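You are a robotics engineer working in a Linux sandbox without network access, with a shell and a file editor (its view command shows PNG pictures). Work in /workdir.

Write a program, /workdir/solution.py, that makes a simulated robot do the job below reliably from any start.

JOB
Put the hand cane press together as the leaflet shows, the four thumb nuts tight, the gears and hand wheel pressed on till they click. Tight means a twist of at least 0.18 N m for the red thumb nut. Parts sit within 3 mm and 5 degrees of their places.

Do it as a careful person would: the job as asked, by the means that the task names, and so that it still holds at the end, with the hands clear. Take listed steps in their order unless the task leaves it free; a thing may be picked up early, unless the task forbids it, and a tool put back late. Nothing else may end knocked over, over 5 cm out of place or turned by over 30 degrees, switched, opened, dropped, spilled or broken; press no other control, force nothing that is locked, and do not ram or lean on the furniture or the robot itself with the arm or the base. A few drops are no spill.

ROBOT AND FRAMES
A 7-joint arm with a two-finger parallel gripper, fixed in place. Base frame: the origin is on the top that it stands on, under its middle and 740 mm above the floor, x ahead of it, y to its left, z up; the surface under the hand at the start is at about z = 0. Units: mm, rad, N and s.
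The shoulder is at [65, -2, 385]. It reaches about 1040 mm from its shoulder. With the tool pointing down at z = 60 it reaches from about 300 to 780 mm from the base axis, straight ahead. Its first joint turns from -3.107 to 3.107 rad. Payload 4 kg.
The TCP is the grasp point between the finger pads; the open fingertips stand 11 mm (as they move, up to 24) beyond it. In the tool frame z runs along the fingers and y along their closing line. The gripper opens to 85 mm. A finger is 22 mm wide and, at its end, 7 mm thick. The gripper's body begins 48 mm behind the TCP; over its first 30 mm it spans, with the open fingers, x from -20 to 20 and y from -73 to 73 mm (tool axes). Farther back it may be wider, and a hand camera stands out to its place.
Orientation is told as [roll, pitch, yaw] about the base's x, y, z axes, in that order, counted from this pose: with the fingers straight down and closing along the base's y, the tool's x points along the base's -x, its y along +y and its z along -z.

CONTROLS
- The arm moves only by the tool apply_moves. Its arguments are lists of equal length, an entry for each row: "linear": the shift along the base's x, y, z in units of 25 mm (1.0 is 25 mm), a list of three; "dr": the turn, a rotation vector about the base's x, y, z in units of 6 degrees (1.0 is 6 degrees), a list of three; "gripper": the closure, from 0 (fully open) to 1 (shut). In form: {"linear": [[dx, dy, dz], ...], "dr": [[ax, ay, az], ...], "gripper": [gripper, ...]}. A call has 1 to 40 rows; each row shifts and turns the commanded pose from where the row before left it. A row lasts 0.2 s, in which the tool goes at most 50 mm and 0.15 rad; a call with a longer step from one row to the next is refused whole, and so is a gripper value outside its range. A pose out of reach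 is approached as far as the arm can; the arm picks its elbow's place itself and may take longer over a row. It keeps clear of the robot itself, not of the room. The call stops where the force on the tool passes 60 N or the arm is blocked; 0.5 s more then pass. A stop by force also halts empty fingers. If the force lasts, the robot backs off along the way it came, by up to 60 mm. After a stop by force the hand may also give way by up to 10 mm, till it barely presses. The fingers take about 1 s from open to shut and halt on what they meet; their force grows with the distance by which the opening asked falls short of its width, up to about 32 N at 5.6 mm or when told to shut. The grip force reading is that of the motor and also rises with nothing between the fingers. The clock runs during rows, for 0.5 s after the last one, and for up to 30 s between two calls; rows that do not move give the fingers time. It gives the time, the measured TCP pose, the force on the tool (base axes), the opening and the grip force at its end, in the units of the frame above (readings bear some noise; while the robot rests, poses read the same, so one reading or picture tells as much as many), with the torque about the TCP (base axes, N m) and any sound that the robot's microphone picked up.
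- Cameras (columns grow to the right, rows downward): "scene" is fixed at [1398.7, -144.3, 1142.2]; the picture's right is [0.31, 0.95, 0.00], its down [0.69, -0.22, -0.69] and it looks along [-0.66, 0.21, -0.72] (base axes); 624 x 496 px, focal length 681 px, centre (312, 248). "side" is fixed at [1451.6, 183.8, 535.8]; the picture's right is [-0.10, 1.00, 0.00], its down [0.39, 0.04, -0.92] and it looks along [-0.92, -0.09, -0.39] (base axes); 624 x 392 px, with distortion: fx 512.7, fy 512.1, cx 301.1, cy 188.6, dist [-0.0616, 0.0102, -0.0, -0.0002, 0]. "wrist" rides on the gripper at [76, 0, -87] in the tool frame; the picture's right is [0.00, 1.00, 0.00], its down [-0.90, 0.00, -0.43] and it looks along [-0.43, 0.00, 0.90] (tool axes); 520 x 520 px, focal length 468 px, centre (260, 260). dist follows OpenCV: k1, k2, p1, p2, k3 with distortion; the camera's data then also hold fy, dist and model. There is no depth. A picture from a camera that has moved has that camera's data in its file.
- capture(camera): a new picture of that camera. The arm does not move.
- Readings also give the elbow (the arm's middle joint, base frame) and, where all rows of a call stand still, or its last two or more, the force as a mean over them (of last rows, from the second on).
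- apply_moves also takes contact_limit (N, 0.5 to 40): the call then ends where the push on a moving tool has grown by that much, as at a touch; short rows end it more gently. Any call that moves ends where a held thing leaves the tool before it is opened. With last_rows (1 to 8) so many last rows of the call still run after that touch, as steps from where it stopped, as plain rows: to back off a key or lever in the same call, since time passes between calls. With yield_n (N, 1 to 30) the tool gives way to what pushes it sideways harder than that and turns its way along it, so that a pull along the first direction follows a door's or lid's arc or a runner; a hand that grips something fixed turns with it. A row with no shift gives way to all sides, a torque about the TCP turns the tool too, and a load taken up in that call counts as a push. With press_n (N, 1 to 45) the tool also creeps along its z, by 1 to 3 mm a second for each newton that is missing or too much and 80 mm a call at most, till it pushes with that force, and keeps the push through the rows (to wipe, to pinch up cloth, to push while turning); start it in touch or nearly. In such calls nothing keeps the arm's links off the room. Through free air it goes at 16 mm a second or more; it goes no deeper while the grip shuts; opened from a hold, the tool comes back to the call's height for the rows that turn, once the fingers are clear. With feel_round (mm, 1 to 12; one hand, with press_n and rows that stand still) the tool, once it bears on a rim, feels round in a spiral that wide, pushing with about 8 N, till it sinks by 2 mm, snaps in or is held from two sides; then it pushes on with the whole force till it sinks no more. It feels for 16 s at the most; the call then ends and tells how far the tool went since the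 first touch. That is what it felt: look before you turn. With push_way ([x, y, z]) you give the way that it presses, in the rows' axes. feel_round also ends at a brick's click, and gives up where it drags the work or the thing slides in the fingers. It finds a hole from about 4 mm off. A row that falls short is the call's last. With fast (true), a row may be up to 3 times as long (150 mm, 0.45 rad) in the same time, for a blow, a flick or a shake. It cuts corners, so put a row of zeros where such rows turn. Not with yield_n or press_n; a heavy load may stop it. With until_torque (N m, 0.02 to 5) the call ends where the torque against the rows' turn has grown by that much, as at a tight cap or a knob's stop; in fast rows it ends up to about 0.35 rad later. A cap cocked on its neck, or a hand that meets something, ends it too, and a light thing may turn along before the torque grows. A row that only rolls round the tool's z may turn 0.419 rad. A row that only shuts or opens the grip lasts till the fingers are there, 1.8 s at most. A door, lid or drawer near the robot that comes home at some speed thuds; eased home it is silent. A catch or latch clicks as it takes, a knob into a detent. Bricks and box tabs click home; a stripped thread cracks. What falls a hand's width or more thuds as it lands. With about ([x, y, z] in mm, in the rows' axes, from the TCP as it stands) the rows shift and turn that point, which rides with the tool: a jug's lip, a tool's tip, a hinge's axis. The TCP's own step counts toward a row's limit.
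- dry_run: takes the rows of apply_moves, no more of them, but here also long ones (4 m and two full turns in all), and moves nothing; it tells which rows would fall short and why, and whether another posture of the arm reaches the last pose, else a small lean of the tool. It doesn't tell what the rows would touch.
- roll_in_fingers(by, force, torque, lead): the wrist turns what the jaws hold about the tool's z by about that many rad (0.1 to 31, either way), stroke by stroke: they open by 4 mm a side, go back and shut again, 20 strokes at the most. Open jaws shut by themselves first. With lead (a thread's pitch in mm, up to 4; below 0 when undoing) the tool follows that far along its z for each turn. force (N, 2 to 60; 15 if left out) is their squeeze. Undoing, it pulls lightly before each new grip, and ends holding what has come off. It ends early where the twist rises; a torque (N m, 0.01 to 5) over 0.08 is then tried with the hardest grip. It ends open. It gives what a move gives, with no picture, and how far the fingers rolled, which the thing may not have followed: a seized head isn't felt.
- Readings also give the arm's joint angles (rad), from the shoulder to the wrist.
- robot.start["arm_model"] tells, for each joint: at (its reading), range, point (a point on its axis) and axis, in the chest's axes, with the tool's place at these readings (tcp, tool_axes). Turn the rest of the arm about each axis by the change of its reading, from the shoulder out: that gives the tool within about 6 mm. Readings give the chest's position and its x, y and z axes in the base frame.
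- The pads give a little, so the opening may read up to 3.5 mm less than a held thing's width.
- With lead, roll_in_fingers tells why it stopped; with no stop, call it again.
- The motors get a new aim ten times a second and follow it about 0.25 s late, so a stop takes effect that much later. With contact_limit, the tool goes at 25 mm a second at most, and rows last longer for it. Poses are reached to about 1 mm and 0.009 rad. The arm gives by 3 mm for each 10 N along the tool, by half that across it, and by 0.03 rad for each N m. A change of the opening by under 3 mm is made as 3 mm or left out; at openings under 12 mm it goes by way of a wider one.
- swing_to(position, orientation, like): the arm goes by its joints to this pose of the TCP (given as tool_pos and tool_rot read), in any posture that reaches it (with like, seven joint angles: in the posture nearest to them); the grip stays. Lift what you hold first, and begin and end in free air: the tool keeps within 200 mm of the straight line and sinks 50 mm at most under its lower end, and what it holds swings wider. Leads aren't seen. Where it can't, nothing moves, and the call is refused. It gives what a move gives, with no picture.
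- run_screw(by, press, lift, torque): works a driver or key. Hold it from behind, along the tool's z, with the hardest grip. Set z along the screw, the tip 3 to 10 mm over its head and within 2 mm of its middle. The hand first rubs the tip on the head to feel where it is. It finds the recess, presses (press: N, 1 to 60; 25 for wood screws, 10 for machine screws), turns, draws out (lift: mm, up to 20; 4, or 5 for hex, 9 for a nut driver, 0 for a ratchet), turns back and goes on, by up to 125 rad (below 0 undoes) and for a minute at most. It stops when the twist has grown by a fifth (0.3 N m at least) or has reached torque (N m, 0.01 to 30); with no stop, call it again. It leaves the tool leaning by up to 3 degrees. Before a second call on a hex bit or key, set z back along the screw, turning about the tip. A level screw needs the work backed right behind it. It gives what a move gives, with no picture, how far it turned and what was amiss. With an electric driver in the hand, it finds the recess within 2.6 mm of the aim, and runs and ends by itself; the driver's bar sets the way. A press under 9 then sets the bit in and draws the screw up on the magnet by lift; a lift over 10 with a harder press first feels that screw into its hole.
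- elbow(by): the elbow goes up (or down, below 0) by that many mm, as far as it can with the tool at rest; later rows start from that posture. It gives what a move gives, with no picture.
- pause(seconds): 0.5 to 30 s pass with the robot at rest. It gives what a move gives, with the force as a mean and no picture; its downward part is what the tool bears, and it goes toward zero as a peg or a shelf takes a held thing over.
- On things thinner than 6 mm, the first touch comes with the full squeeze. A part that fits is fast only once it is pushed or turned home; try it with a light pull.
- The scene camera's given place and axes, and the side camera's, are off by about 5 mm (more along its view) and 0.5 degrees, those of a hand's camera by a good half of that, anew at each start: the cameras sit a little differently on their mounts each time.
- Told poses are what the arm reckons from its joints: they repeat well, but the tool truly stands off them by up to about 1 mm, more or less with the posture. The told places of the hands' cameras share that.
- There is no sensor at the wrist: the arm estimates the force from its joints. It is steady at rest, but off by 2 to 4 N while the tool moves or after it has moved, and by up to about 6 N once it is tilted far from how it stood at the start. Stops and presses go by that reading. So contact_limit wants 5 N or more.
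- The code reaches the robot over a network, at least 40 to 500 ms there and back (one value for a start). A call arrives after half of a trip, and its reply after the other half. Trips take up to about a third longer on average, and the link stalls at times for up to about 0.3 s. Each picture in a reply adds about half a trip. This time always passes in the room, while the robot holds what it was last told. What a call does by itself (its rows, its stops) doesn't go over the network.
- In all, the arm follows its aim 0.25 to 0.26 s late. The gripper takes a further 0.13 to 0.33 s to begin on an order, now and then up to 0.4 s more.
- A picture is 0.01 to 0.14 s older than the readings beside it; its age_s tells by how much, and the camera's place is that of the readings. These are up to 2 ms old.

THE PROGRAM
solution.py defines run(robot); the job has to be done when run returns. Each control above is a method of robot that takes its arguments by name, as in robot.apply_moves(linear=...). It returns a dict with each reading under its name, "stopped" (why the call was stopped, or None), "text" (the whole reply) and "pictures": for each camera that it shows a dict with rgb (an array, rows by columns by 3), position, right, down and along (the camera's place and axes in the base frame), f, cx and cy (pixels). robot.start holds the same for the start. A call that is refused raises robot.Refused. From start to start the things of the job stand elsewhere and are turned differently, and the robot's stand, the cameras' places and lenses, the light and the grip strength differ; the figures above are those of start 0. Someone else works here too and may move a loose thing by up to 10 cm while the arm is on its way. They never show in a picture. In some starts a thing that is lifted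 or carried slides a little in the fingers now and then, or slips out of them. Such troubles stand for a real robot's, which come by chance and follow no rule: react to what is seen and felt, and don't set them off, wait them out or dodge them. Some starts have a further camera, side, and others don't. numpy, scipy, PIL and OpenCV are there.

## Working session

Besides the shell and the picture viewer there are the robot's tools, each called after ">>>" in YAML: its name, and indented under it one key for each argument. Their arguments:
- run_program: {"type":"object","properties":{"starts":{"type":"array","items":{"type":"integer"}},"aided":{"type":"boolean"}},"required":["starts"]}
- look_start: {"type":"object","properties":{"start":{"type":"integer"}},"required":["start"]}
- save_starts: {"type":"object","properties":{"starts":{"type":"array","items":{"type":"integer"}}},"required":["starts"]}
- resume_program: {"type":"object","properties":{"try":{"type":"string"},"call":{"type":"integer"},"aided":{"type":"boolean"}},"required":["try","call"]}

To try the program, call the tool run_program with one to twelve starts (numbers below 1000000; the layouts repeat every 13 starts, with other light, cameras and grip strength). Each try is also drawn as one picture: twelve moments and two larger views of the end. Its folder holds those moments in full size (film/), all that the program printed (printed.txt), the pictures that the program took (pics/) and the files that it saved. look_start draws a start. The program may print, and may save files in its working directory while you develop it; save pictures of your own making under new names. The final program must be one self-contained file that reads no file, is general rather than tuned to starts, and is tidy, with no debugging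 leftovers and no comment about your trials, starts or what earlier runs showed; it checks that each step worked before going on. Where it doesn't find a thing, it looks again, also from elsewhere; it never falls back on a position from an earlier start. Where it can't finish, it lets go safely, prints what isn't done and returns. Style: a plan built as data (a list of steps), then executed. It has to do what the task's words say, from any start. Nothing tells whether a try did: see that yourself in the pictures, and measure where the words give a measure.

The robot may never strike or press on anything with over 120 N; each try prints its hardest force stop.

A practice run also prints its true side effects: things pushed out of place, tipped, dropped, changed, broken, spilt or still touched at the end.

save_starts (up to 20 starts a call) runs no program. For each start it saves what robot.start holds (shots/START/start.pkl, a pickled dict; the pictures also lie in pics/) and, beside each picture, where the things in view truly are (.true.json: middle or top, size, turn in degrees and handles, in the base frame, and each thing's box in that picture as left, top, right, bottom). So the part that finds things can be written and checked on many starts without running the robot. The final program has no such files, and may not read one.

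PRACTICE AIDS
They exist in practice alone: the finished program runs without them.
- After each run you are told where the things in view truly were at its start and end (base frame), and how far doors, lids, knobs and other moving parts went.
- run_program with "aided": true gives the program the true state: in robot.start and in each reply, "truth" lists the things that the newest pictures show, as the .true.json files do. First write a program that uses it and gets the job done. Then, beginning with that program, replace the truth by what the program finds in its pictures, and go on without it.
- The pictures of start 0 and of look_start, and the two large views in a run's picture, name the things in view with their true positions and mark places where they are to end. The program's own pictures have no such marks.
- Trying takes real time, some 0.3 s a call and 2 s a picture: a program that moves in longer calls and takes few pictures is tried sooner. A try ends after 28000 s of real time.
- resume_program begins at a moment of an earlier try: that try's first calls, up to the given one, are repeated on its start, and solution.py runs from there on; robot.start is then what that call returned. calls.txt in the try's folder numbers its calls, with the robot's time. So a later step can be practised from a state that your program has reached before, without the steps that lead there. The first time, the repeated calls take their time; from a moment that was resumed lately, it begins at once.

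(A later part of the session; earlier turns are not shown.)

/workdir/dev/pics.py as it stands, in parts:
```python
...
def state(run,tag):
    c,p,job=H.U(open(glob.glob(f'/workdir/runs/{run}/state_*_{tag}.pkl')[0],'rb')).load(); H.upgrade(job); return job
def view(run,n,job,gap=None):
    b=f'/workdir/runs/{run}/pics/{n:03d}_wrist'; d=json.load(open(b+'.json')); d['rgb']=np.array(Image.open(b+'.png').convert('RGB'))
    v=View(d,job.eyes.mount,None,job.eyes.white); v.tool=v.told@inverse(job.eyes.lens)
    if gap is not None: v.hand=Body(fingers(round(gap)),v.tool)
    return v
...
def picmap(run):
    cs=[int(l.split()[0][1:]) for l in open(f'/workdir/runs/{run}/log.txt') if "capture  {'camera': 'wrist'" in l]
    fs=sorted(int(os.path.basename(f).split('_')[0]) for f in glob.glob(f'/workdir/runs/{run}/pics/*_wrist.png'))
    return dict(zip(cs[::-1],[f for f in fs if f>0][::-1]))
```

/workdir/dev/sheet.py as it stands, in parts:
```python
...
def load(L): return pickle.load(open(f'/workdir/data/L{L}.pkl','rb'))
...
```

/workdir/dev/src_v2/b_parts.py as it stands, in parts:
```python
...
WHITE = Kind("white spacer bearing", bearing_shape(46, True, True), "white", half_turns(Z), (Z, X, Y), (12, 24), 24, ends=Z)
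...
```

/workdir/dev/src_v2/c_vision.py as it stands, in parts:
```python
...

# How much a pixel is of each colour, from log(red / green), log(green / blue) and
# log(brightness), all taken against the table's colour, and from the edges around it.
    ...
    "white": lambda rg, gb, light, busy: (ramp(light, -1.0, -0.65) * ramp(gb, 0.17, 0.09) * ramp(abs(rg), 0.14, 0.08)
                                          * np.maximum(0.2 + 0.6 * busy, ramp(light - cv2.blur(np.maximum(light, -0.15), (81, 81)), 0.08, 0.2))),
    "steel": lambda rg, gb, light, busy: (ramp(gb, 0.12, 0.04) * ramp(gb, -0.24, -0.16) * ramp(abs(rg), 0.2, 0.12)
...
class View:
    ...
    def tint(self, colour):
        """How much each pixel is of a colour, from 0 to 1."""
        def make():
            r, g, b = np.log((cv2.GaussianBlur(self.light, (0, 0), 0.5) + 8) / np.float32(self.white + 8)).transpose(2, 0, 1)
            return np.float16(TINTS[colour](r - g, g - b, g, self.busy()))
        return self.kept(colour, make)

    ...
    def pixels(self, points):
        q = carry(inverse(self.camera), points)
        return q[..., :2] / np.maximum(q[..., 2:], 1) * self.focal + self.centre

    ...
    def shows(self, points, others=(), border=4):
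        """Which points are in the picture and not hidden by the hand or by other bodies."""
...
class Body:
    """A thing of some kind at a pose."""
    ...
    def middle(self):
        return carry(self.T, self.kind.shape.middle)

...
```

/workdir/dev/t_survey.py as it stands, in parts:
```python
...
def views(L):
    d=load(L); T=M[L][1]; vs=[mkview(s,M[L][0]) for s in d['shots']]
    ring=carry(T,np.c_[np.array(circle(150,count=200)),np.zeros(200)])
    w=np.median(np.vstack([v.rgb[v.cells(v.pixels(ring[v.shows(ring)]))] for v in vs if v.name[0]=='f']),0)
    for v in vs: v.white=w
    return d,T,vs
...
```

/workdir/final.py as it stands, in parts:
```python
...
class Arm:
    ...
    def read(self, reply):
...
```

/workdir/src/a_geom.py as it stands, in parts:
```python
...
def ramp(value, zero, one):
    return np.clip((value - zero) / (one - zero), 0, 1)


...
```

```bash
cd /workdir; ls dev runs; cat dev/pics.py dev/t_white.py dev/t_knob.py dev/t_nopath.py; cat dev/t_plan.py dev/par.sh dev/s_dev.py dev/harness.py
```

```text
dev:
__pycache__
base.py
build.py
checks.py
hand.py
harness.py
joint.py
joint2.py
lg.sh
m1.py
m1b.py
m2.py
m2b.py
measure.py
mont.py
par.sh
pics.py
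s_dev.py
s_survey.py
sheet.py
sights.py
src_v1
src_v2
stop.txt
t1.py
t_cal.py
t_close.py
t_col.py
t_foc.py
t_gear.py
t_gear2.py
t_gfaces.py
t_knob.py
t_leaf.py
t_meas.py
t_nopath.py
t_ortho.py
t_path.py
t_plan.py
t_push.py
t_scene.py
t_seed.py
t_show.py
t_stand.py
t_survey.py
t_sv.py
t_w5.py
t_white.py
t_why.py
tries.txt
vis.py

runs:
002_start1
003_start1
004_start1
005_start10
006_start0
007_start3
008_start10
010_start13
010_start20
011_start14
011_start15
011_start16
011_start17
011_start18
011_start19
011_start21
011_start22
011_start23
011_start25
012_start0
012_start2
013_start0
014_start0
014_start1
014_start10
014_start12
014_start2
014_start3
014_start4
014_start5
014_start6
014_start7
014_start8
014_start9
015_start10
016_start10
017_start10
018_start0
018_start1
018_start2
018_start5
018_start9
019_start9
020_start9
021_start9
022_start9
023_start9
024_start9
025_start9
026_start9
027_start9
028_start26
028_start27
028_start28
028_start29
028_start30
028_start31
"""views from a run's pics folder"""
import sys,json,glob,os; sys.path.insert(0,'/workdir/dev')
import harness as H
from harness import *
from PIL import Image
class S:
    log=open('/dev/null','w'); n=0
H.SPY=S()
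def state(run,tag):
    c,p,job=H.U(open(glob.glob(f'/workdir/runs/{run}/state_*_{tag}.pkl')[0],'rb')).load(); H.upgrade(job); return job
def view(run,n,job,gap=None):
    b=f'/workdir/runs/{run}/pics/{n:03d}_wrist'; d=json.load(open(b+'.json')); d['rgb']=np.array(Image.open(b+'.png').convert('RGB'))
    v=View(d,job.eyes.mount,None,job.eyes.white); v.tool=v.told@inverse(job.eyes.lens)
    if gap is not None: v.hand=Body(fingers(round(gap)),v.tool)
    return v
def captures(run,frm):
    t=open(f'/workdir/runs/{run}/log.txt').read(); t=t[t.index(frm):]
    return [int(l.split()[0][1:]) for l in t.split('\n') if 'capture' in l]
def picmap(run):
    cs=[int(l.split()[0][1:]) for l in open(f'/workdir/runs/{run}/log.txt') if "capture  {'camera': 'wrist'" in l]
    fs=sorted(int(os.path.basename(f).split('_')[0]) for f in glob.glob(f'/workdir/runs/{run}/pics/*_wrist.png'))
    return dict(zip(cs[::-1],[f for f in fs if f>0][::-1]))
from pics import *
run='028_start31'; job=state(run,'06'); m=picmap(run); cs=captures(run,'STEP white spacer bearing on the far')
print(cs[:8],min(m))
w=[p for p in job.table.loose if p.kind is WHITE][0]
for c in cs:
    if c not in m or c>440: continue
    v=view(run,m[c],job,85)
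    if not v.shows(w.middle[None])[0]: continue
    b=job.eyes.refit(w,[v],[],[2,2,1],0.02)
    k,q,planes,outline=v.edge_points(WHITE.shape,b.T,[])
    uv,n,scale=q[:,:2]/q[:,2:]*v.focal+v.centre,planes[:,:2],v.focal/q[:,2].mean()
    pl,st=v.edge_peaks(uv,n,3); near=np.exp(-0.5*(pl/max(.9,.45*scale))**2)
    e=np.average((ramp(st,.1,.5)*near).max(1),weights=1+outline)
    t=v.tint('white'); fi=v.cells(v.pixels(carry(b.T,WHITE.shape.filling))); ar=v.cells((uv+n*(3+scale))[outline])
    print(c,round(q[:,2].mean()),round(b.rating,2),'edges',e.round(2),'in',t[fi].mean().round(2),'out',t[ar].mean().round(2),v.rgb[fi].mean(0).round(),v.rgb[ar].mean(0).round(),job.eyes.white)
from pics import *
ims=[]
for run in ('028_start26','028_start29','028_start31'):
    job=state(run,'18'); m=picmap(run); cs=captures(run,'STEP hand wheel')[:2]
    vs=[view(run,m[c],job,85) for c in cs]
    w=[p for p in job.table.loose if p.kind is WHEEL][0]
    b=job.eyes.refit(w,vs,[],[2,2,1],0.02); print(b.rating,eul(b.T))
    for v in vs:
        c=v.pixels(carry(b.T,(15,0,45))); x,y=np.clip(c.astype(int),60,460)
        im=cv2.resize(v.rgb[y-60:y+60,x-60:x+60],None,fx=4,fy=4,interpolation=cv2.INTER_CUBIC).copy()
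        k,q,pl,o=v.edge_points(WHEEL.shape,b.T,[],2000)
        for u in (q[:,:2]/q[:,2:]*v.focal+v.centre-(x-60,y-60)+.5)*4-.5: cv2.circle(im,tuple(np.int32(u)),1,(0,255,255),-1)
        ims.append(im)
cv2.imwrite('/workdir/v/a.png',np.vstack([np.hstack(ims[0::2]),np.hstack(ims[1::2])])[:,:,::-1])
from pics import *
job=state('028_start27','15'); t=job.table; pl=job.pilot; arm=job.arm
part=[p for p in t.loose if p.kind is NUT][0]
from scipy.spatial.transform import Rotation as Ro
print(eul(part.T))
c=Planner(pl,part,PLAN[15]).direct(); T=part.T@c.grip.T; print(c.cost,c.gap,T[:3].round(2))
F=inverse(t.frame.T); print('in frame',(F@T)[:3].round(2))
for d in (0,20,40,80,120,160): print('back',d,round(pl.room(back(T,d),c.gap),1),'up',round(pl.room(shift(z=d)@T,c.gap),1),'hover up',round(pl.room(shift(z=d)@back(T,40),c.gap),1))
import os; os.environ['OPENBLAS_NUM_THREADS']='1'
import sys,pickle,time; sys.path[:0]=['/workdir/src','/workdir/dev']
from g_plan import *
import b_parts
KINDS={k.name:k for k in vars(b_parts).values() if isinstance(k,Kind)}
from sheet import load,LS
LEAF={0:(385.2,-54.9,139.7),2:(467.2,136.9,53.4),4:(425.8,138.8,42.5),5:(175,414,91.9),6:(179.8,430.4,97.9),7:(390.8,120.5,48.8),8:(182.4,326.1,90.1),9:(379.5,124.6,51.5),10:(411.6,-127,-.3)}
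class R: pass
def mk(L):
    r=R(); r.start=load(L)['start']; t=Table(); j=Pilot(Arm(r),t)
    bs,bo=pickle.load(open(f'/workdir/data/found{L}.pkl','rb'))
    t.frame=Body(FRAME,bs[0][1]); t.boards=[Body(BOARD,T) for T in bo]; t.loose=[Body(KINDS[n],T) for n,T in bs[1:]]; t.level=0
    if L in LEAF: t.fixtures.append(Body(LEAFLET,shift(*LEAF[L][:2])@spin(Z,LEAF[L][2]*RAD)))
    if L==1: t.fixtures.append(Body(LEAFLET,t.frame.T@spin(Z,-112.4*RAD)@spin(Z,-.3*RAD)@shift(81,171)))
    w=[p for p in t.loose if p.kind is WHEEL][0]
    for p in t.loose:
        if p.kind in(BRASS_GEAR,BLACK_GEAR): p.T=p.kind.same_way(p.T,w.T)
        elif p.kind.ends is not None: p.T=p.kind.same_way(p.T,tip_onto(Z, unit(Z + sum(downhill(p.middle, 60, t.boards)) / 2)))
    t.berths={p.kind:p.T for p in t.loose if p.kind in RACKS}
    t.fixtures+=[Body(RACKS[p.kind],level(p.T)) for p in t.loose if p.kind in RACKS]
    return j
def tl(T): return f"{math.degrees(math.acos(min(1,-T[2,2]))):.0f}"
if __name__=='__main__':
  for L in map(int,sys.argv[1:]):
    j=mk(L); t=j.table; out=[]; t0=time.time()
    for st in PLAN:
        t1=time.time(); s=st.name[:3]
        p=min((p for p in t.loose if p.kind is st.kind),key=lambda p:Planner(j,p,st).direct().cost)
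        for n in range(4):
            pl=Planner(j,p,st); c=pl.direct()
            if c.cost<5: break
            r=pl.relay(most=c.cost-2)
            if not r.grip: break
            s+=f" R[{c.cost:.0f}>{r.cost:.1f}:{tl(p.T@r.grip.T)},{tl(r.target@r.grip.T)} lean{pl.lean(p.T)/RAD:.0f}>{pl.lean(r.target)/RAD:.0f}]"; p.T=r.target
        out.append(s+f" {c.cost:.1f}"+(f"({tl(p.T@c.grip.T)},{tl(c.target@c.grip.T)})" if c.grip and c.cost>2 else '')+(f"<{time.time()-t1:.0f}s>" if time.time()-t1>4 else '')+' |')
        t.loose.remove(p); t.seated[st.name]=Body(st.kind,st.seat)
    print(L,*out,round(time.time()-t0),flush=True)
export OMP_NUM_THREADS=1 OPENBLAS_NUM_THREADS=1; python3 $1 6 7 8 9 10 12 > /tmp/o2 2>&1 & python3 $1 0 1 2 3 4 5; wait; cat /tmp/o2
import sys; sys.path.insert(0,'/workdir/dev')
import harness as H
from harness import *
def run(robot):
    robot=H.spy(robot); stop=open('/workdir/dev/stop.txt').read().strip()
    if robot.start['clock']>1: job=H.restore(robot.start); h_job.ATTEMPTS=int(open('/workdir/dev/tries.txt').read())
    else:
        job=Job(robot); job.survey()
    for k,step in enumerate(PLAN):
        if step.name in job.table.seated: continue
        job.arm.follow([job.arm.aim]); H.save(job,f'{k:02d}')
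        if stop and step.name.startswith(stop): break
        note('STEP',step.name)
        try: job.carry_out(step)
        except Trouble as t: print('FAILED',t); break
    job.finish(); H.save(job,'end'); print('cpu',round(time.process_time()))
"""dev wrapper: imports src, pickles state per step, saves overlays."""
import os; os.environ['OPENBLAS_NUM_THREADS']='1'
import sys,pickle,copyreg,glob,time,traceback
sys.path[:0]=['/workdir/src','/workdir/dev']
import a_geom,b_parts,c_vision,d_arm,e_world,f_eyes,g_plan,h_job
from h_job import *
sys.modules['g_job']=h_job
from vis import draw,eul
import cv2
KINDS={k.name:k for k in vars(b_parts).values() if isinstance(k,Kind)}
def kind_by_name(n): return KINDS[n]
copyreg.pickle(Kind,lambda k:(kind_by_name,(k.name,)))
class Spy:
    def __init__(s,r): s.r=r; s.start=r.start; s.Refused=r.Refused; s.n=0; s.clock=r.start.get('clock',0); s.log=open('log.txt','w',buffering=1)
    def __getattr__(s,name):
        f=getattr(s.r,name)
        def g(**k):
            o=f(**k); s.n+=1
            if 'clock' in o: s.clock=o['clock']
            opts={a:b for a,b in k.items() if a not in('linear','dr','gripper','position','orientation','like')}
            extra={a:b for a,b in o.items() if a not in ('stopped','text','clock','tool_pos','tool_rot','ft_force','ft_torque','finger_gap','finger_force','joint angles','elbow','chest position','chest axes','truth','pictures') and 'joints allow' not in a}
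            s.log.write(f"#{s.n} t{s.clock} {name} {len(k.get('linear',[])) or ''} {opts or ''} "+(f"p{o['tool_pos']} f{o['ft_force']} gap{o['finger_gap']}/{o['finger_force']} J{o['joint angles'][2]},{o['joint angles'][6]} {o['stopped'] or ''} {extra or ''}" if 'tool_pos' in o else '')+'\n')
            if name not in('apply_moves','capture','swing_to') or 'feel_round' in k or 'press_n' in k: s.log.write('    '+' | '.join(l for l in o['text'].split('\n') if l.split(':')[0] not in o)[:600]+'\n')
            return o
        return g
SPY=None
def note(*a):
    SPY.log.write('  > '+' '.join(str(x) for x in a)+'\n')
def show(name,views,bodies,crop=None,others=()):
    ims=[draw(v,bodies,crop,size=520 if crop is None else 360,others=others) for v in views]
    if ims: cv2.imwrite(f'o{SPY.n:03d}_{name.replace(" ","_")}.jpg',np.hstack(ims)[:,:,::-1])
class P(pickle.Pickler):
    def persistent_id(s,o): return 'robot' if o is SPY else None
class U(pickle.Unpickler):
    def persistent_load(s,p): return SPY
    def find_class(s,m,n): return getattr(SPY,'Refused',KeyError) if n=='Refused' else super().find_class(m,n)
def save(job,tag):
    job.arm.reply={k:v for k,v in job.arm.reply.items() if k!='pictures'}
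    with open(f'state_{SPY.n:03d}_{tag}.pkl','wb') as f: P(f).dump((job.arm.reply['clock'],job.arm.reply['tool_pos'],job))
    note('STATE',tag)
def restore(start):
    for fn in sorted(glob.glob('/workdir/runs/*/state_*.pkl'),key=os.path.getmtime,reverse=True):
        try: c,p,job=U(open(fn,'rb')).load()
        except Exception: continue
        if abs(c-start['clock'])<20 and norm(np.subtract(p,start['tool_pos']))<1.5:
            print('resumed',fn[14:]); upgrade(job); job.arm.read(start); return job
    raise SystemExit('no state')
def spy(robot):
    global SPY
    SPY=Spy(robot); return SPY
_search=c_vision.search
def search_logged(wanted,views,*a,**k):
    t=time.process_time(); r=_search(wanted,views,*a,**k)
    note('search',[(b.kind.name,round(float(b.rating),2),eul(b.T).tolist()) for b in r] or ('NONE',[k.name for k in wanted]),f'{time.process_time()-t:.1f}s')
    if len(views)<=2 and wanted: show(next(iter(wanted)).name,views,r,r[0] if len(r)==1 else None)
    return r
f_eyes.search=search_logged
h_job.note=f_eyes.note=e_world.note=note; h_job.show=f_eyes.show=show

def upgrade(job):
    t=job.table
    if not hasattr(t,'berths'):
        w=[p for p in t.loose if p.kind is WHEEL]
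        for p in t.loose:
            if p.kind in(BRASS_GEAR,BLACK_GEAR) and w: p.T=p.kind.same_way(p.T,w[0].T)
        t.berths={p.kind:p.T for p in t.loose if p.kind in RACKS}
    if not hasattr(job,'parted'): job.parted=None; job.fast=False
    if t.seated and not all(k in [s.name for s in PLAN] for k in t.seated): t.seated={s.name:b for s,b in zip(PLAN,t.seated.values())}
    if not hasattr(job,'lost_at'): job.lost_at=None
    if not hasattr(job,'taken'): job.taken=None
    if not hasattr(job.arm,'clicked'): job.arm.clicked=False
```

```bash
cd /workdir; cat dev/build.py dev/sights.py dev/checks.py dev/lg.sh; df -h . | tail -1
```

```text
"""Concatenates src into one file, without the note()/show() lines."""
import glob,re,sys,ast
HEAD='''"""Puts the hand cane press together as its leaflet shows.

The parts are found by fitting models of their edges to pictures of the wrist camera. PLAN lists the steps. For each
one the Job takes the part, regrips it by way of a free spot if need be, mounts it by sight and touch, and checks the
seat. After any trouble it frees the hand, looks at the table anew and tries the step again.
"""
'''
out=[HEAD]
for fn in sorted(glob.glob('/workdir/src/?_*.py')):
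    lines=[l for l in open(fn).read().split('\n') if not l.endswith('# part') and not re.match(r'\s*(note|show)\(',l)]
    out.append('\n'.join(lines).strip('\n')+'\n')
s=out[0]+'\n'+'\n\n'.join(out[1:])
ast.parse(s); assert not re.search(r'\b(note|show)\(',s)
open(sys.argv[1] if len(sys.argv)>1 else '/workdir/final.py','w').write(s)
print(len(s.split('\n')),'lines; longest',max(map(len,s.split('\n'))))
import sys,re,glob,collections,numpy as np
R=collections.defaultdict(list)
for fn in sorted(sum((glob.glob(f'/workdir/runs/{p}/log.txt') for p in sys.argv[1:]),[])):
    st=None;n=0
    for l in open(fn):
        if '> STEP' in l: st=' '.join(l.split()[2:4])
        if '> gripped' in l: n=0; gap=l.split()[2]
        m=re.match(r'\s*> sight (\S+) \[(.*?)\] (\S+) \[(.*?)\]',l)
        if m:
            v=np.array(m[2].split(),float)
            if n==0: R[st].append([float(m[1]),v,gap])
            else: R[st][-1][1]=R[st][-1][1]+v
            n+=1
for k,rows in R.items():
    V=np.array([r[1] for r in rows])
    print(k,len(V),'mean',V.mean(0)[:3].round(1),'sd',V.std(0)[:3].round(1),'maxturn',np.abs(V[:,3:]).max().round(2))
    if k[:3] in('thu',): print('   ',' '.join(f"{np.hypot(*r[1][:2]):.1f}/{r[1][2]:+.1f}/{r[2]}" for r in rows))
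import sys,re,glob,collections,numpy as np
R=collections.defaultdict(list)
for fn in sorted(sum((glob.glob(f'/workdir/runs/{p}/log.txt') for p in sys.argv[1:]),[])):
    st=None
    for l in open(fn):
        if '> STEP' in l: st=' '.join(l.split()[2:4]); R[st].append(None)
        m=re.match(r'\s*> check (\S+) \[(.*?)\] (\S+)',l)
        if m and m[1]!='None': R[st][-1]=np.r_[np.array(m[2].split(),float),float(m[3]),float(m[1])]
for k,rows in R.items():
    V=np.array([r for r in rows if r is not None]); n=np.linalg.norm(V[:,:3],axis=1)
    print(f'{k:16}',len(V),'mean',V.mean(0)[:3].round(1),'sd',V.std(0)[:3].round(1),'max',n.max().round(1),'deg',V[:,3].max(),'minrate',V[:,4].min())
    if k[:3] in('jui','pul'): print('   ',V[:,:4].tolist())
# usage: lg.sh dir [from-pattern]
sed -n "/${2:-STEP}/,\$p" $1/log.txt | grep -e '>' -e '^    ' -e press_n -e sound -e click | grep -v -e STATE | sed 's/  */ /g; s/\[ /[/g; s/-0\. /0 /g; s/\b0\. /0 /g; s/the force on the tool changed by as much as was asked; the commanded pose now lies on the row.s line, as far along as the tool got/TOUCH/g' | cut -c1-${3:-200}
/dev/vda        252G  3.2G   78G   4% /
```

```bash
cd /workdir/dev; cp -r ../src src_v3; python3 t_white.py; cat t_survey.py; bash lg.sh ../runs/028_start31 "STEP white spacer bearing on the far" 170 | head -40; grep -h "search \[('white" ../runs/028_*/log.txt | cut -c1-140
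```

```text
[297, 301, 305, 308, 311, 315, 320, 323] 4
297 198 0.66 edges 0.76 in 0.46 out 0.58 [179. 180. 175.] [95. 95. 88.] [169. 166. 155.]
301 200 0.63 edges 0.75 in 0.53 out 0.75 [189. 190. 183.] [113. 112. 105.] [169. 166. 155.]
305 420 0.89 edges 0.82 in 0.94 out 0.78 [193. 194. 190.] [126. 125. 117.] [169. 166. 155.]
308 419 0.86 edges 0.76 in 0.96 out 0.74 [205. 205. 202.] [124. 123. 114.] [169. 166. 155.]
311 199 0.66 edges 0.76 in 0.49 out 0.64 [181. 182. 176.] [96. 96. 89.] [169. 166. 155.]
315 200 0.62 edges 0.74 in 0.5 out 0.72 [181. 182. 175.] [107. 107. 100.] [169. 166. 155.]
320 542 0.82 edges 0.72 in 0.96 out 0.78 [211. 211. 209.] [135. 134. 125.] [169. 166. 155.]
323 477 0.94 edges 0.85 in 0.98 out 0.8 [217. 217. 217.] [130. 129. 121.] [169. 166. 155.]
326 384 0.8 edges 0.73 in 0.88 out 0.73 [168. 168. 165.] [117. 116. 108.] [169. 166. 155.]
338 528 0.85 edges 0.77 in 0.93 out 0.8 [208. 208. 205.] [158. 157. 146.] [169. 166. 155.]
341 384 1.0 edges 0.94 in 0.98 out 0.79 [223. 224. 222.] [131. 131. 122.] [169. 166. 155.]
344 468 0.78 edges 0.71 in 0.89 out 0.78 [171. 171. 166.] [140. 138. 128.] [169. 166. 155.]
348 199 0.63 edges 0.73 in 0.54 out 0.73 [188. 189. 183.] [113. 112. 104.] [169. 166. 155.]
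352 199 0.64 edges 0.74 in 0.48 out 0.64 [180. 181. 175.] [95. 95. 88.] [169. 166. 155.]
356 421 0.84 edges 0.73 in 0.96 out 0.75 [208. 209. 205.] [125. 124. 115.] [169. 166. 155.]
359 419 0.83 edges 0.72 in 0.97 out 0.78 [210. 211. 209.] [127. 126. 118.] [169. 166. 155.]
362 199 0.65 edges 0.73 in 0.49 out 0.61 [186. 187. 184.] [102. 101.  94.] [169. 166. 155.]
366 199 0.61 edges 0.7 in 0.48 out 0.66 [161. 163. 155.] [90. 90. 83.] [169. 166. 155.]
370 463 0.96 edges 0.88 in 0.98 out 0.8 [208. 208. 207.] [132. 131. 123.] [169. 166. 155.]
373 558 0.81 edges 0.7 in 0.94 out 0.74 [198. 198. 196.] [125. 125. 117.] [169. 166. 155.]
376 452 0.8 edges 0.72 in 0.92 out 0.78 [181. 181. 177.] [140. 138. 129.] [169. 166. 155.]
379 466 0.79 edges 0.7 in 0.94 out 0.8 [189. 190. 186.] [134. 133. 123.] [169. 166. 155.]
382 487 0.8 edges 0.72 in 0.92 out 0.79 [184. 184. 180.] [136. 134. 125.] [169. 166. 155.]
385 339 0.82 edges 0.76 in 0.87 out 0.74 [196. 197. 195.] [115. 114. 107.] [169. 166. 155.]
398 198 0.67 edges 0.72 in 0.47 out 0.46 [151. 152. 143.] [77. 77. 70.] [169. 166. 155.]
402 196 0.73 edges 0.77 in 0.64 out 0.68 [213. 214. 211.] [119. 118. 110.] [169. 166. 155.]
407 159 0.78 edges 0.88 in 0.5 out 0.6 [167. 168. 161.] [112. 112. 102.] [169. 166. 155.]
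import sys; sys.path.insert(0,'/workdir/dev')
from vis import *
M=pickle.load(open('/workdir/data/mounts.pkl','rb'))
def views(L):
    d=load(L); T=M[L][1]; vs=[mkview(s,M[L][0]) for s in d['shots']]
    ring=carry(T,np.c_[np.array(circle(150,count=200)),np.zeros(200)])
    w=np.median(np.vstack([v.rgb[v.cells(v.pixels(ring[v.shows(ring)]))] for v in vs if v.name[0]=='f']),0)
    for v in vs: v.white=w
    return d,T,vs
ORDER=[(WHEEL,1),(PAN,1),(SIEVE,1),(FLUTED,1),(GROOVED,1),(YOKE,2),(BRASS_GEAR,1),(BLACK_GEAR,1),(BLACK,2),(BRONZE,2),(NUT,4),(WHITE,2)]
if __name__=='__main__':
  ims=[]; res={}
  for L in (map(int,sys.argv[1:]) if len(sys.argv)>1 else LS):
    d,T,vs=views(L); t=time.time(); fr=Body(FRAME,T)
    sv=[v for v in vs if v.name[0] in 'b']
    boards=search({BOARD:2},sv,T[:3,3],500,[fr]); bs=[fr]; r=[[round(float(b.rating),2) for b in boards]]
    for g in ((WHEEL,),(PAN,SIEVE),(FLUTED,GROOVED),(YOKE,),(BRASS_GEAR,BRONZE),(BLACK_GEAR,BLACK),(NUT,),(WHITE,)):
      F=search({k:dict(ORDER)[k] for k in g},sv,T[:3,3],520,bs,boards); bs+=F
      for k in g:
        f=[b for b in F if b.kind is k]
        r.append(k.name[:5]+' '+' '.join(f'{b.rating*100:.0f}' for b in f)+('' if len(f)==dict(ORDER)[k] else ' !!MISS'))
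        for t_ in d['truth']:
            if k.name in t_['name'] and f:
                b=min(f,key=lambda b:norm(b.middle-t_['centre'])); e=norm(b.middle-t_['centre']); tl=math.degrees(math.acos(min(1,abs(b.T[2,2]))))
                if e>4.5 or abs(tl-t_['tilt'])>5 and 'roller' not in k.name: r[-1]+=f' !!{e:.0f}mm {tl:.0f}v{t_["tilt"]}'
    print(L,*r,round(time.time()-t),sep=' | ',flush=True); ims+=[draw(v,bs+boards,size=480) for v in sv]
    pickle.dump(([(b.kind.name,b.T) for b in bs],[b.T for b in boards]),open(f'/workdir/data/found{L}.pkl','wb'))
  sheet(ims[:12],4)
 > STEP white spacer bearing on the far side
 > search ('NONE', ['white spacer bearing']) 2.1s
 > search [('white spacer bearing', 0.88, [429.9, 302.6, 11.4, 168.2, -89.9, -90.1])] 1.8s
 > search ('NONE', ['white spacer bearing']) 2.1s
 > TROUBLE the part is not to be seen [416. 282. 106.]
 > frame 1.01 [0.19 0.57 0.08 0 0 0 ]
 > search [('board', 1.12, [354.7, 110.0, -1.9, 0.0, 0.0, 90.1]), ('board', 1.02, [354.7, 691.3, -0.9, 0.0, 0.0, 90.1])] 3.9s
 > search [('hand wheel', 1.1, [429.2, 781.6, 65.5, 0.1, 0.1, 90.1])] 5.7s
 > search ('NONE', []) 0.0s
 > search [('fluted roller', 0.93, [229.2, 675.3, 30.4, -0.0, -0.1, 90.1])] 6.1s
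 > search [('yoke', 1.11, [528.8, 137.7, 4.0, 4.6, 9.7, 23.0]), ('yoke', 1.01, [429.4, 168.8, 7.4, 0.0, -0.0, 90.1])] 2.9s
 > search [('brass gear', 0.96, [384.5, 601.1, 32.0, 0.2, 0.3, 91.0])] 3.2s
 > search [('black pressure bearing', 0.99, [366.5, 115.5, 6.9, 0.0, -0.3, 20.4]), ('black gear', 0.98, [384.2, 656.9, 30.5, -8.9, 0.2, 90.2]), ('black pressure bearing',
 > search [('thumb nut', 1.17, [400.5, 698.3, 7.2, -0.4, 0.2, 4.2]), ('thumb nut', 1.16, [328.7, 541.7, 0.0, 0.4, -0.4, 1.9]), ('thumb nut', 1.16, [460.2, 687.7, 8.0, -0.
 > search [('white spacer bearing', 0.85, [429.8, 302.1, 11.3, -50.3, -89.5, 128.5])] 4.1s
 > search ('NONE', ['white spacer bearing']) 2.3s
 > search [('white spacer bearing', 0.83, [429.8, 302.6, 11.2, 163.9, -89.7, -85.7])] 12.3s
 > search [('white spacer bearing', 0.6, [430.1, 302.3, 11.2, 84.2, -89.5, -5.8])] 2.3s
 > TROUBLE the part is not to be seen [430. 272. 106.]
 > frame 1.02 [0.37 -0.43 -0.06 0 0 0 ]
 > search [('board', 1.16, [354.0, 110.1, -2.1, 0.1, 0.0, 90.1]), ('board', 1.03, [354.6, 691.6, -1.0, 0.0, 0.0, 90.1])] 4.3s
 > search [('hand wheel', 1.12, [429.1, 781.7, 65.4, 0.1, 0.1, 90.1])] 6.0s
 > search ('NONE', []) 0.0s
 > search [('fluted roller', 0.97, [229.3, 675.3, 30.3, 0.0, -0.1, 90.1])] 6.1s
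 > search [('yoke', 1.11, [528.5, 137.6, 3.9, 4.6, 10.3, 22.9]), ('yoke', 1.05, [429.3, 168.9, 7.3, 0.1, -0.4, 90.1])] 3.9s
 > search [('brass gear', 0.98, [384.1, 601.4, 31.1, 0.3, 0.7, 90.9])] 3.0s
 > search [('black gear', 0.96, [384.2, 656.9, 30.4, -9.1, 0.4, 90.4]), ('black pressure bearing', 0.96, [366.1, 115.6, 6.7, 0.3, 0.0, 20.7]), ('black pressure bearing', 
 > search [('thumb nut', 1.16, [400.3, 698.2, 7.2, -1.3, 0.0, -1.6]), ('thumb nut', 1.15, [328.5, 541.8, -0.1, 0.6, -0.1, 3.2]), ('thumb nut', 1.14, [460.1, 687.8, 7.7, -
 > search [('white spacer bearing', 0.83, [429.8, 302.4, 11.4, -108.8, -89.6, -172.8])] 45.5s
 > search [('white spacer bearing', 0.67, [430.3, 302.1, 11.5, -27.9, -89.8, 106.3])] 3.4s
 > search ('NONE', ['yoke', 'black pressure bearing']) 4.1s
 > choice inf 22.01
 > pick 64 1.0 [-0.25 0.05 -0.97]
 > hover 0.78 [0.32 0.03 0.16 0 -0.01 0.01]
 > gripped 46.0 46.0 [0.47 0.15 0.23 0 0 0 ]
 > carried 0.8 [0.18 0.12 -0.04 0 0 0 ]
 > down None [0.2 -0.2 -0.9 0 0 0 ]
 > search [('white spacer bearing', 0.84, [464.0, 40.9, 18.9, 72.0, -89.5, -41.9])] 1.6s
 > search ('NONE', ['yoke']) 0.0s
 > choice inf 3.22
  > search [('white spacer bearing', 0.92, [732.0, -31.3, 8.0, -0.1, 0.1, 135.1]), ('white spacer bearing', 0.92, [785.1, 21.9, 8.0, -0.2, 0
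  > search [('white spacer bearing', 0.98, [732.0, -31.4, 8.3, -0.0, 0.1, 135.0])] 0.6s
  > search [('white spacer bearing', 0.93, [784.7, 21.4, 8.4, -0.1, -0.1, 135.1])] 0.7s
  > search [('white spacer bearing', 0.9, [10.3, -419.8, 7.9, -0.2, -0.1, 0.3]), ('white spacer bearing', 0.89, [10.3, -344.5, 7.8, 0.0, -0.
  > search [('white spacer bearing', 0.96, [10.0, -419.5, 8.1, -0.1, -0.0, -0.0])] 0.6s
  > search [('white spacer bearing', 0.9, [9.9, -344.8, 8.2, -0.1, -0.1, -0.1])] 0.7s
  > search [('white spacer bearing', 0.91, [328.7, -330.0, 8.0, -0.0, -0.1, 128.7]), ('white spacer bearing', 0.85, [419.0, -411.8, 7.4, -0.
  > search [('white spacer bearing', 0.93, [419.6, -412.5, 8.5, -0.0, -0.0, 113.0])] 0.7s
  > search [('white spacer bearing', 0.88, [329.2, -330.4, 8.5, 0.1, 0.0, 128.7])] 0.6s
  > search [('white spacer bearing', 0.83, [356.7, -271.5, 8.0, -0.0, 0.1, 45.3]), ('white spacer bearing', 0.83, [410.0, -324.6, 7.9, -0.1,
  > search [('white spacer bearing', 0.91, [410.1, -324.2, 8.6, -0.0, 0.0, 45.2])] 0.6s
  > search [('white spacer bearing', 0.92, [356.9, -271.2, 8.3, 0.0, 0.0, 45.1])] 0.7s
  > search [('white spacer bearing', 0.95, [376.3, -360.4, 8.0, -0.1, -0.0, 45.2]), ('white spacer bearing', 0.91, [323.1, -307.7, 8.1, -0.1
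  > search [('white spacer bearing', 0.99, [375.5, -360.6, 8.1, -0.0, -0.1, 45.3])] 0.6s
  > search [('white spacer bearing', 0.95, [322.7, -307.7, 8.2, -0.1, 0.1, 45.2])] 0.6s
  > search [('white spacer bearing', 0.9, [469.4, 61.3, 7.9, -0.1, -0.1, 90.1]), ('white spacer bearing', 0.86, [429.6, 302.8, 11.0, -70.1, 
  > search [('white spacer bearing', 0.85, [469.5, 60.5, 8.2, 0.0, -0.0, 90.3])] 0.6s
  > search [('white spacer bearing', 0.88, [429.9, 302.6, 11.4, 168.2, -89.9, -90.1])] 1.8s
  > search [('white spacer bearing', 0.85, [429.8, 302.1, 11.3, -50.3, -89.5, 128.5])] 4.1s
  > search [('white spacer bearing', 0.83, [429.8, 302.6, 11.2, 163.9, -89.7, -85.7])] 12.3s
  > search [('white spacer bearing', 0.6, [430.1, 302.3, 11.2, 84.2, -89.5, -5.8])] 2.3s
  > search [('white spacer bearing', 0.83, [429.8, 302.4, 11.4, -108.8, -89.6, -172.8])] 45.5s
  > search [('white spacer bearing', 0.67, [430.3, 302.1, 11.5, -27.9, -89.8, 106.3])] 3.4s
  > search [('white spacer bearing', 0.84, [464.0, 40.9, 18.9, 72.0, -89.5, -41.9])] 1.6s
  > search [('white spacer bearing', 0.79, [243.8, 454.3, 0.5, 0.0, -0.1, 119.9])] 0.6s
```

```bash
cd /workdir; python3 - <<'E'
import re
p='src/c_vision.py'; s=open(p).read()
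s=s.replace('''# How much a pixel is of each colour, from''','''def backdrop(light):
    """The usual brightness in a wide field around each pixel."""
    coarse = np.uint8(np.clip(128 + 80 * light[::8, ::8], 0, 255))
    return (cv2.resize(np.float32(cv2.medianBlur(coarse, 25)), light.shape[::-1]) - 128) / 80


# How much a pixel is of each colour, from''')
s=s.replace("ramp(light - cv2.blur(np.maximum(light, -0.15), (81, 81)), 0.08, 0.2))),","ramp(light - backdrop(light), 0.12, 0.26))),")
open(p,'w').write(s)
E
cd dev; python3 t_white.py; cp -r ../data/found*.pkl /tmp/; bash par.sh t_survey.py | sed 's/.*| \(thumb[^|]*| white[^|]*\).*/\1/'
```

```text
[297, 301, 305, 308, 311, 315, 320, 323] 4
297 198 0.86 edges 0.76 in 0.85 out 0.58 [179. 180. 175.] [95. 95. 88.] [169. 166. 155.]
301 200 0.82 edges 0.75 in 0.89 out 0.75 [189. 190. 183.] [113. 112. 105.] [169. 166. 155.]
305 420 0.89 edges 0.82 in 0.95 out 0.78 [193. 194. 190.] [126. 125. 117.] [169. 166. 155.]
308 419 0.86 edges 0.76 in 0.96 out 0.74 [205. 205. 202.] [124. 123. 114.] [169. 166. 155.]
311 199 0.86 edges 0.76 in 0.9 out 0.64 [181. 182. 176.] [96. 96. 89.] [169. 166. 155.]
315 200 0.81 edges 0.74 in 0.87 out 0.72 [181. 182. 175.] [107. 107. 100.] [169. 166. 155.]
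320 542 0.81 edges 0.72 in 0.95 out 0.78 [211. 211. 209.] [135. 134. 125.] [169. 166. 155.]
323 477 0.92 edges 0.85 in 0.96 out 0.8 [217. 217. 217.] [130. 129. 121.] [169. 166. 155.]
326 384 0.81 edges 0.73 in 0.9 out 0.73 [168. 168. 165.] [117. 116. 108.] [169. 166. 155.]
338 528 0.84 edges 0.77 in 0.93 out 0.81 [208. 208. 205.] [158. 157. 146.] [169. 166. 155.]
341 384 0.98 edges 0.94 in 0.93 out 0.79 [223. 224. 222.] [131. 131. 122.] [169. 166. 155.]
344 468 0.77 edges 0.71 in 0.89 out 0.8 [171. 171. 166.] [140. 138. 128.] [169. 166. 155.]
348 199 0.81 edges 0.73 in 0.88 out 0.73 [188. 189. 183.] [113. 112. 104.] [169. 166. 155.]
352 199 0.85 edges 0.74 in 0.9 out 0.64 [180. 181. 175.] [95. 95. 88.] [169. 166. 155.]
356 421 0.84 edges 0.73 in 0.96 out 0.75 [208. 209. 205.] [125. 124. 115.] [169. 166. 155.]
359 419 0.76 edges 0.72 in 0.83 out 0.78 [210. 211. 209.] [127. 126. 118.] [169. 166. 155.]
362 199 0.87 edges 0.73 in 0.93 out 0.61 [186. 187. 184.] [102. 101.  94.] [169. 166. 155.]
366 199 0.84 edges 0.7 in 0.96 out 0.66 [161. 163. 155.] [90. 90. 83.] [169. 166. 155.]
370 463 0.94 edges 0.88 in 0.95 out 0.8 [208. 208. 207.] [132. 131. 123.] [169. 166. 155.]
373 558 0.81 edges 0.7 in 0.94 out 0.74 [198. 198. 196.] [125. 125. 117.] [169. 166. 155.]
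376 452 0.8 edges 0.72 in 0.92 out 0.79 [181. 181. 177.] [140. 138. 129.] [169. 166. 155.]
379 466 0.79 edges 0.7 in 0.94 out 0.8 [189. 190. 186.] [134. 133. 123.] [169. 166. 155.]
382 487 0.8 edges 0.72 in 0.92 out 0.79 [184. 184. 180.] [136. 134. 125.] [169. 166. 155.]
385 339 0.85 edges 0.76 in 0.92 out 0.74 [196. 197. 195.] [115. 114. 107.] [169. 166. 155.]
398 198 0.89 edges 0.72 in 0.91 out 0.46 [151. 152. 143.] [77. 77. 70.] [169. 166. 155.]
402 196 0.89 edges 0.77 in 0.95 out 0.68 [213. 214. 211.] [119. 118. 110.] [169. 166. 155.]
407 159 0.94 edges 0.88 in 0.81 out 0.6 [167. 168. 161.] [112. 112. 102.] [169. 166. 155.]
thumb 115 114 114 107 !!5mm 46v44 | white 91 90 
thumb 115 115 114 112 | white 82 82 
thumb 120 117 117 115 | white 95 85 
thumb 118 118 118 115 | white 94 93 
thumb 119 118 118 104 !!5mm 4v16 | white 94 92 
thumb 116 115 115 115 | white 88 85 
thumb 118 117 116 108 | white 85 76 
thumb 118 118 118 93 | white 92 91 
thumb 115 115 113 111 | white 80 60 !!121mm 0v0 
thumb 113 113 112 110 | white 75 70 
thumb 118 118 118 117 | white 94 92 
thumb 115 115 114 103 !!3mm 7v0 | white 73 70 
```

```bash
cd /workdir; cp /tmp/found*.pkl data/; python3 - <<'E'
p='src/c_vision.py'; s=open(p).read()
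s=s.replace('''    coarse = np.uint8(np.clip(128 + 80 * light[::8, ::8], 0, 255))
    return (cv2.resize(np.float32(cv2.medianBlur(coarse, 25)), light.shape[::-1]) - 128) / 80
''','''    coarse = cv2.medianBlur(np.uint8(np.clip(128 + 80 * light[::8, ::8], 0, 255)), 25)
    median = (cv2.resize(np.float32(coarse), light.shape[::-1]) - 128) / 80
    return np.minimum(median + 0.2, cv2.blur(np.maximum(light, -0.15), (81, 81)))
''')
s=s.replace("ramp(light - backdrop(light), 0.12, 0.26))),","ramp(light - backdrop(light), 0.08, 0.2))),")
open(p,'w').write(s)
E
cd dev; python3 t_white.py | awk '$2<210' | cut -c1-50;  bash par.sh t_survey.py | sed 's/.*| \(white[^|]*\).*/\1/'
```

```text
297 198 0.77 edges 0.76 in 0.67 out 0.58 [179. 180
301 200 0.7 edges 0.75 in 0.66 out 0.75 [189. 190.
311 199 0.8 edges 0.76 in 0.78 out 0.64 [181. 182.
315 200 0.69 edges 0.74 in 0.64 out 0.72 [181. 182
348 199 0.69 edges 0.73 in 0.66 out 0.73 [188. 189
352 199 0.79 edges 0.74 in 0.78 out 0.64 [180. 181
362 199 0.65 edges 0.73 in 0.49 out 0.61 [186. 187
366 199 0.65 edges 0.7 in 0.57 out 0.66 [161. 163.
398 198 0.82 edges 0.72 in 0.78 out 0.46 [151. 152
402 196 0.73 edges 0.77 in 0.64 out 0.68 [213. 214
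407 159 0.87 edges 0.88 in 0.68 out 0.6 [167. 168.
white 92 91 
white 82 81 
white 94 85 
white 93 93 
white 94 92 
white 89 85 
white 86 76 
white 92 91 
white 80 67 
white 76 70 
white 95 91 
white 73 69 
```

```bash
cd /workdir; cp /tmp/found*.pkl data/; sed -i 's/return np.minimum(median + 0.2, cv2.blur/return np.minimum(median + 0.08, cv2.blur/' src/c_vision.py
cd dev; python3 t_white.py | awk '$2<210' | cut -c1-50;  bash par.sh t_survey.py | sed 's/.*| \(white[^|]*\).*/\1/'; cat > t_wt.py <<'E'
from t_survey import *
ims=[]
for L in (8,9,12):
    d,T,vs=views(L); sv=[v for v in vs if v.name[0] in 'b']
    bs,bo=pickle.load(open(f'/tmp/found{L}.pkl','rb'))
    for n,P in bs:
        if n.startswith('white'):
            b=Body(WHITE,P); row=[]
            for v in sv:
                if v.shows(b.middle[None],border=40)[0] and len(row)<4:
                    x,y=v.pixels(b.middle).astype(int); x,y=np.clip([x,y],45,475)
                    a=v.rgb[y-45:y+45,x-45:x+45]; t=np.uint8(255*v.tint('white')[y-45:y+45,x-45:x+45].astype(float))
                    row+= [a,np.dstack([t]*3)]
            row+=[np.zeros((90,90,3),np.uint8)]*(6-len(row)); ims.append(np.hstack(row[:4]+row[4:6]))
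cv2.imwrite('/workdir/v/a.png',cv2.resize(np.vstack(ims),None,fx=1.6,fy=1.6)[:,:,::-1])
E
python3 t_wt.py
```

```text
297 198 0.84 edges 0.76 in 0.82 out 0.58 [179. 180
301 200 0.8 edges 0.75 in 0.85 out 0.75 [189. 190.
311 199 0.86 edges 0.76 in 0.89 out 0.64 [181. 182
315 200 0.79 edges 0.74 in 0.83 out 0.72 [181. 182
348 199 0.78 edges 0.73 in 0.84 out 0.73 [188. 189
352 199 0.85 edges 0.74 in 0.89 out 0.64 [180. 181
362 199 0.84 edges 0.73 in 0.87 out 0.61 [186. 187
366 199 0.83 edges 0.7 in 0.94 out 0.66 [161. 163.
398 198 0.88 edges 0.72 in 0.9 out 0.46 [151. 152.
402 196 0.86 edges 0.77 in 0.9 out 0.68 [213. 214.
407 159 0.93 edges 0.88 in 0.81 out 0.6 [167. 168.
white 93 91 
white 83 82 
white 95 85 
white 94 93 
white 94 92 
white 89 85 
white 86 76 
white 92 91 
white 80 60 !!121mm 0v0 
white 75 70 
white 95 92 
white 73 70 
```

View /workdir/v/a.png

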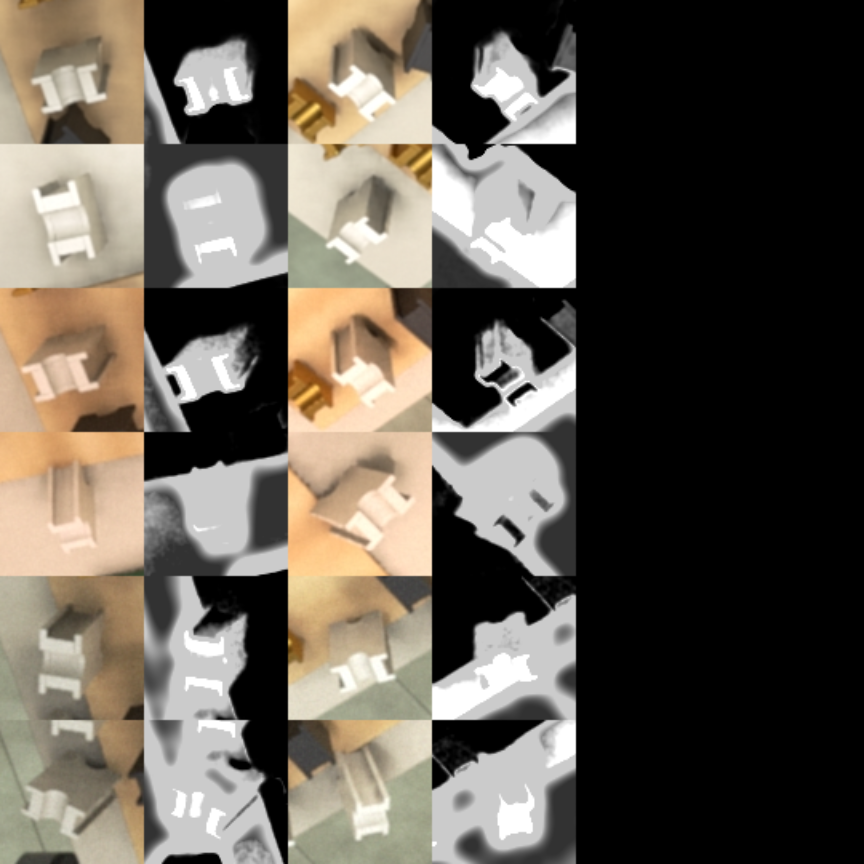

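```bash
cd /workdir; cp /tmp/found*.pkl data/; python3 - <<'E'
p='src/c_vision.py'; s=open(p).read()
a=s.index('def backdrop'); b=s.index('# How much a pixel is of each')
s=s[:a]+'''def backdrop(light):
    """The brightness of the table around each pixel."""
    upper = cv2.resize(ndimage.percentile_filter(light[::16, ::16], 78, 19), light.shape[::-1])
    return np.minimum(upper + 0.04, cv2.blur(np.maximum(light, -0.15), (81, 81)))


'''+s[b:]
open(p,'w').write(s)
p='src/a_geom.py'; s=open(p).read()
s=s.replace("from scipy.spatial","from scipy import ndimage\nfrom scipy.spatial"); open(p,'w').write(s)
E
cd dev; python3 t_white.py | awk '$2<210' | cut -c1-50;  bash par.sh t_survey.py | sed 's/.*| \(white[^|]*\).*/\1/'
```

```text
297 198 0.69 edges 0.76 in 0.52 out 0.58 [179. 180
301 200 0.64 edges 0.75 in 0.55 out 0.75 [189. 190
311 199 0.66 edges 0.76 in 0.49 out 0.64 [181. 182
315 200 0.63 edges 0.74 in 0.51 out 0.72 [181. 182
348 199 0.64 edges 0.73 in 0.54 out 0.73 [188. 189
352 199 0.64 edges 0.74 in 0.48 out 0.64 [180. 181
362 199 0.72 edges 0.73 in 0.63 out 0.61 [186. 187
366 199 0.61 edges 0.7 in 0.48 out 0.66 [161. 163.
398 198 0.68 edges 0.72 in 0.48 out 0.46 [151. 152
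402 196 0.76 edges 0.77 in 0.69 out 0.68 [213. 214
407 159 0.79 edges 0.88 in 0.53 out 0.6 [167. 168.
white 92 91 
white 82 81 
white 94 85 
white 93 93 
white 94 92 
white 89 85 
white 86 76 
white 92 91 
white 80 67 
white 76 70 
white 95 91 
white 73 69 
```

```bash
cd /workdir/dev; cp /tmp/found*.pkl ../data/; cat > /tmp/x.py <<'E'
import sys; sys.path.insert(0,'/workdir/dev')
from pics import *
run='028_start31'; job=state(run,'06'); m=picmap(run)
cv2.imwrite('/workdir/v/a.png',cv2.resize(np.hstack([view(run,m[c],job,85).rgb for c in (297,301,305)]),None,fx=.7,fy=.7)[:,:,::-1])
E
python3 /tmp/x.py
```

```text
(no output)
```

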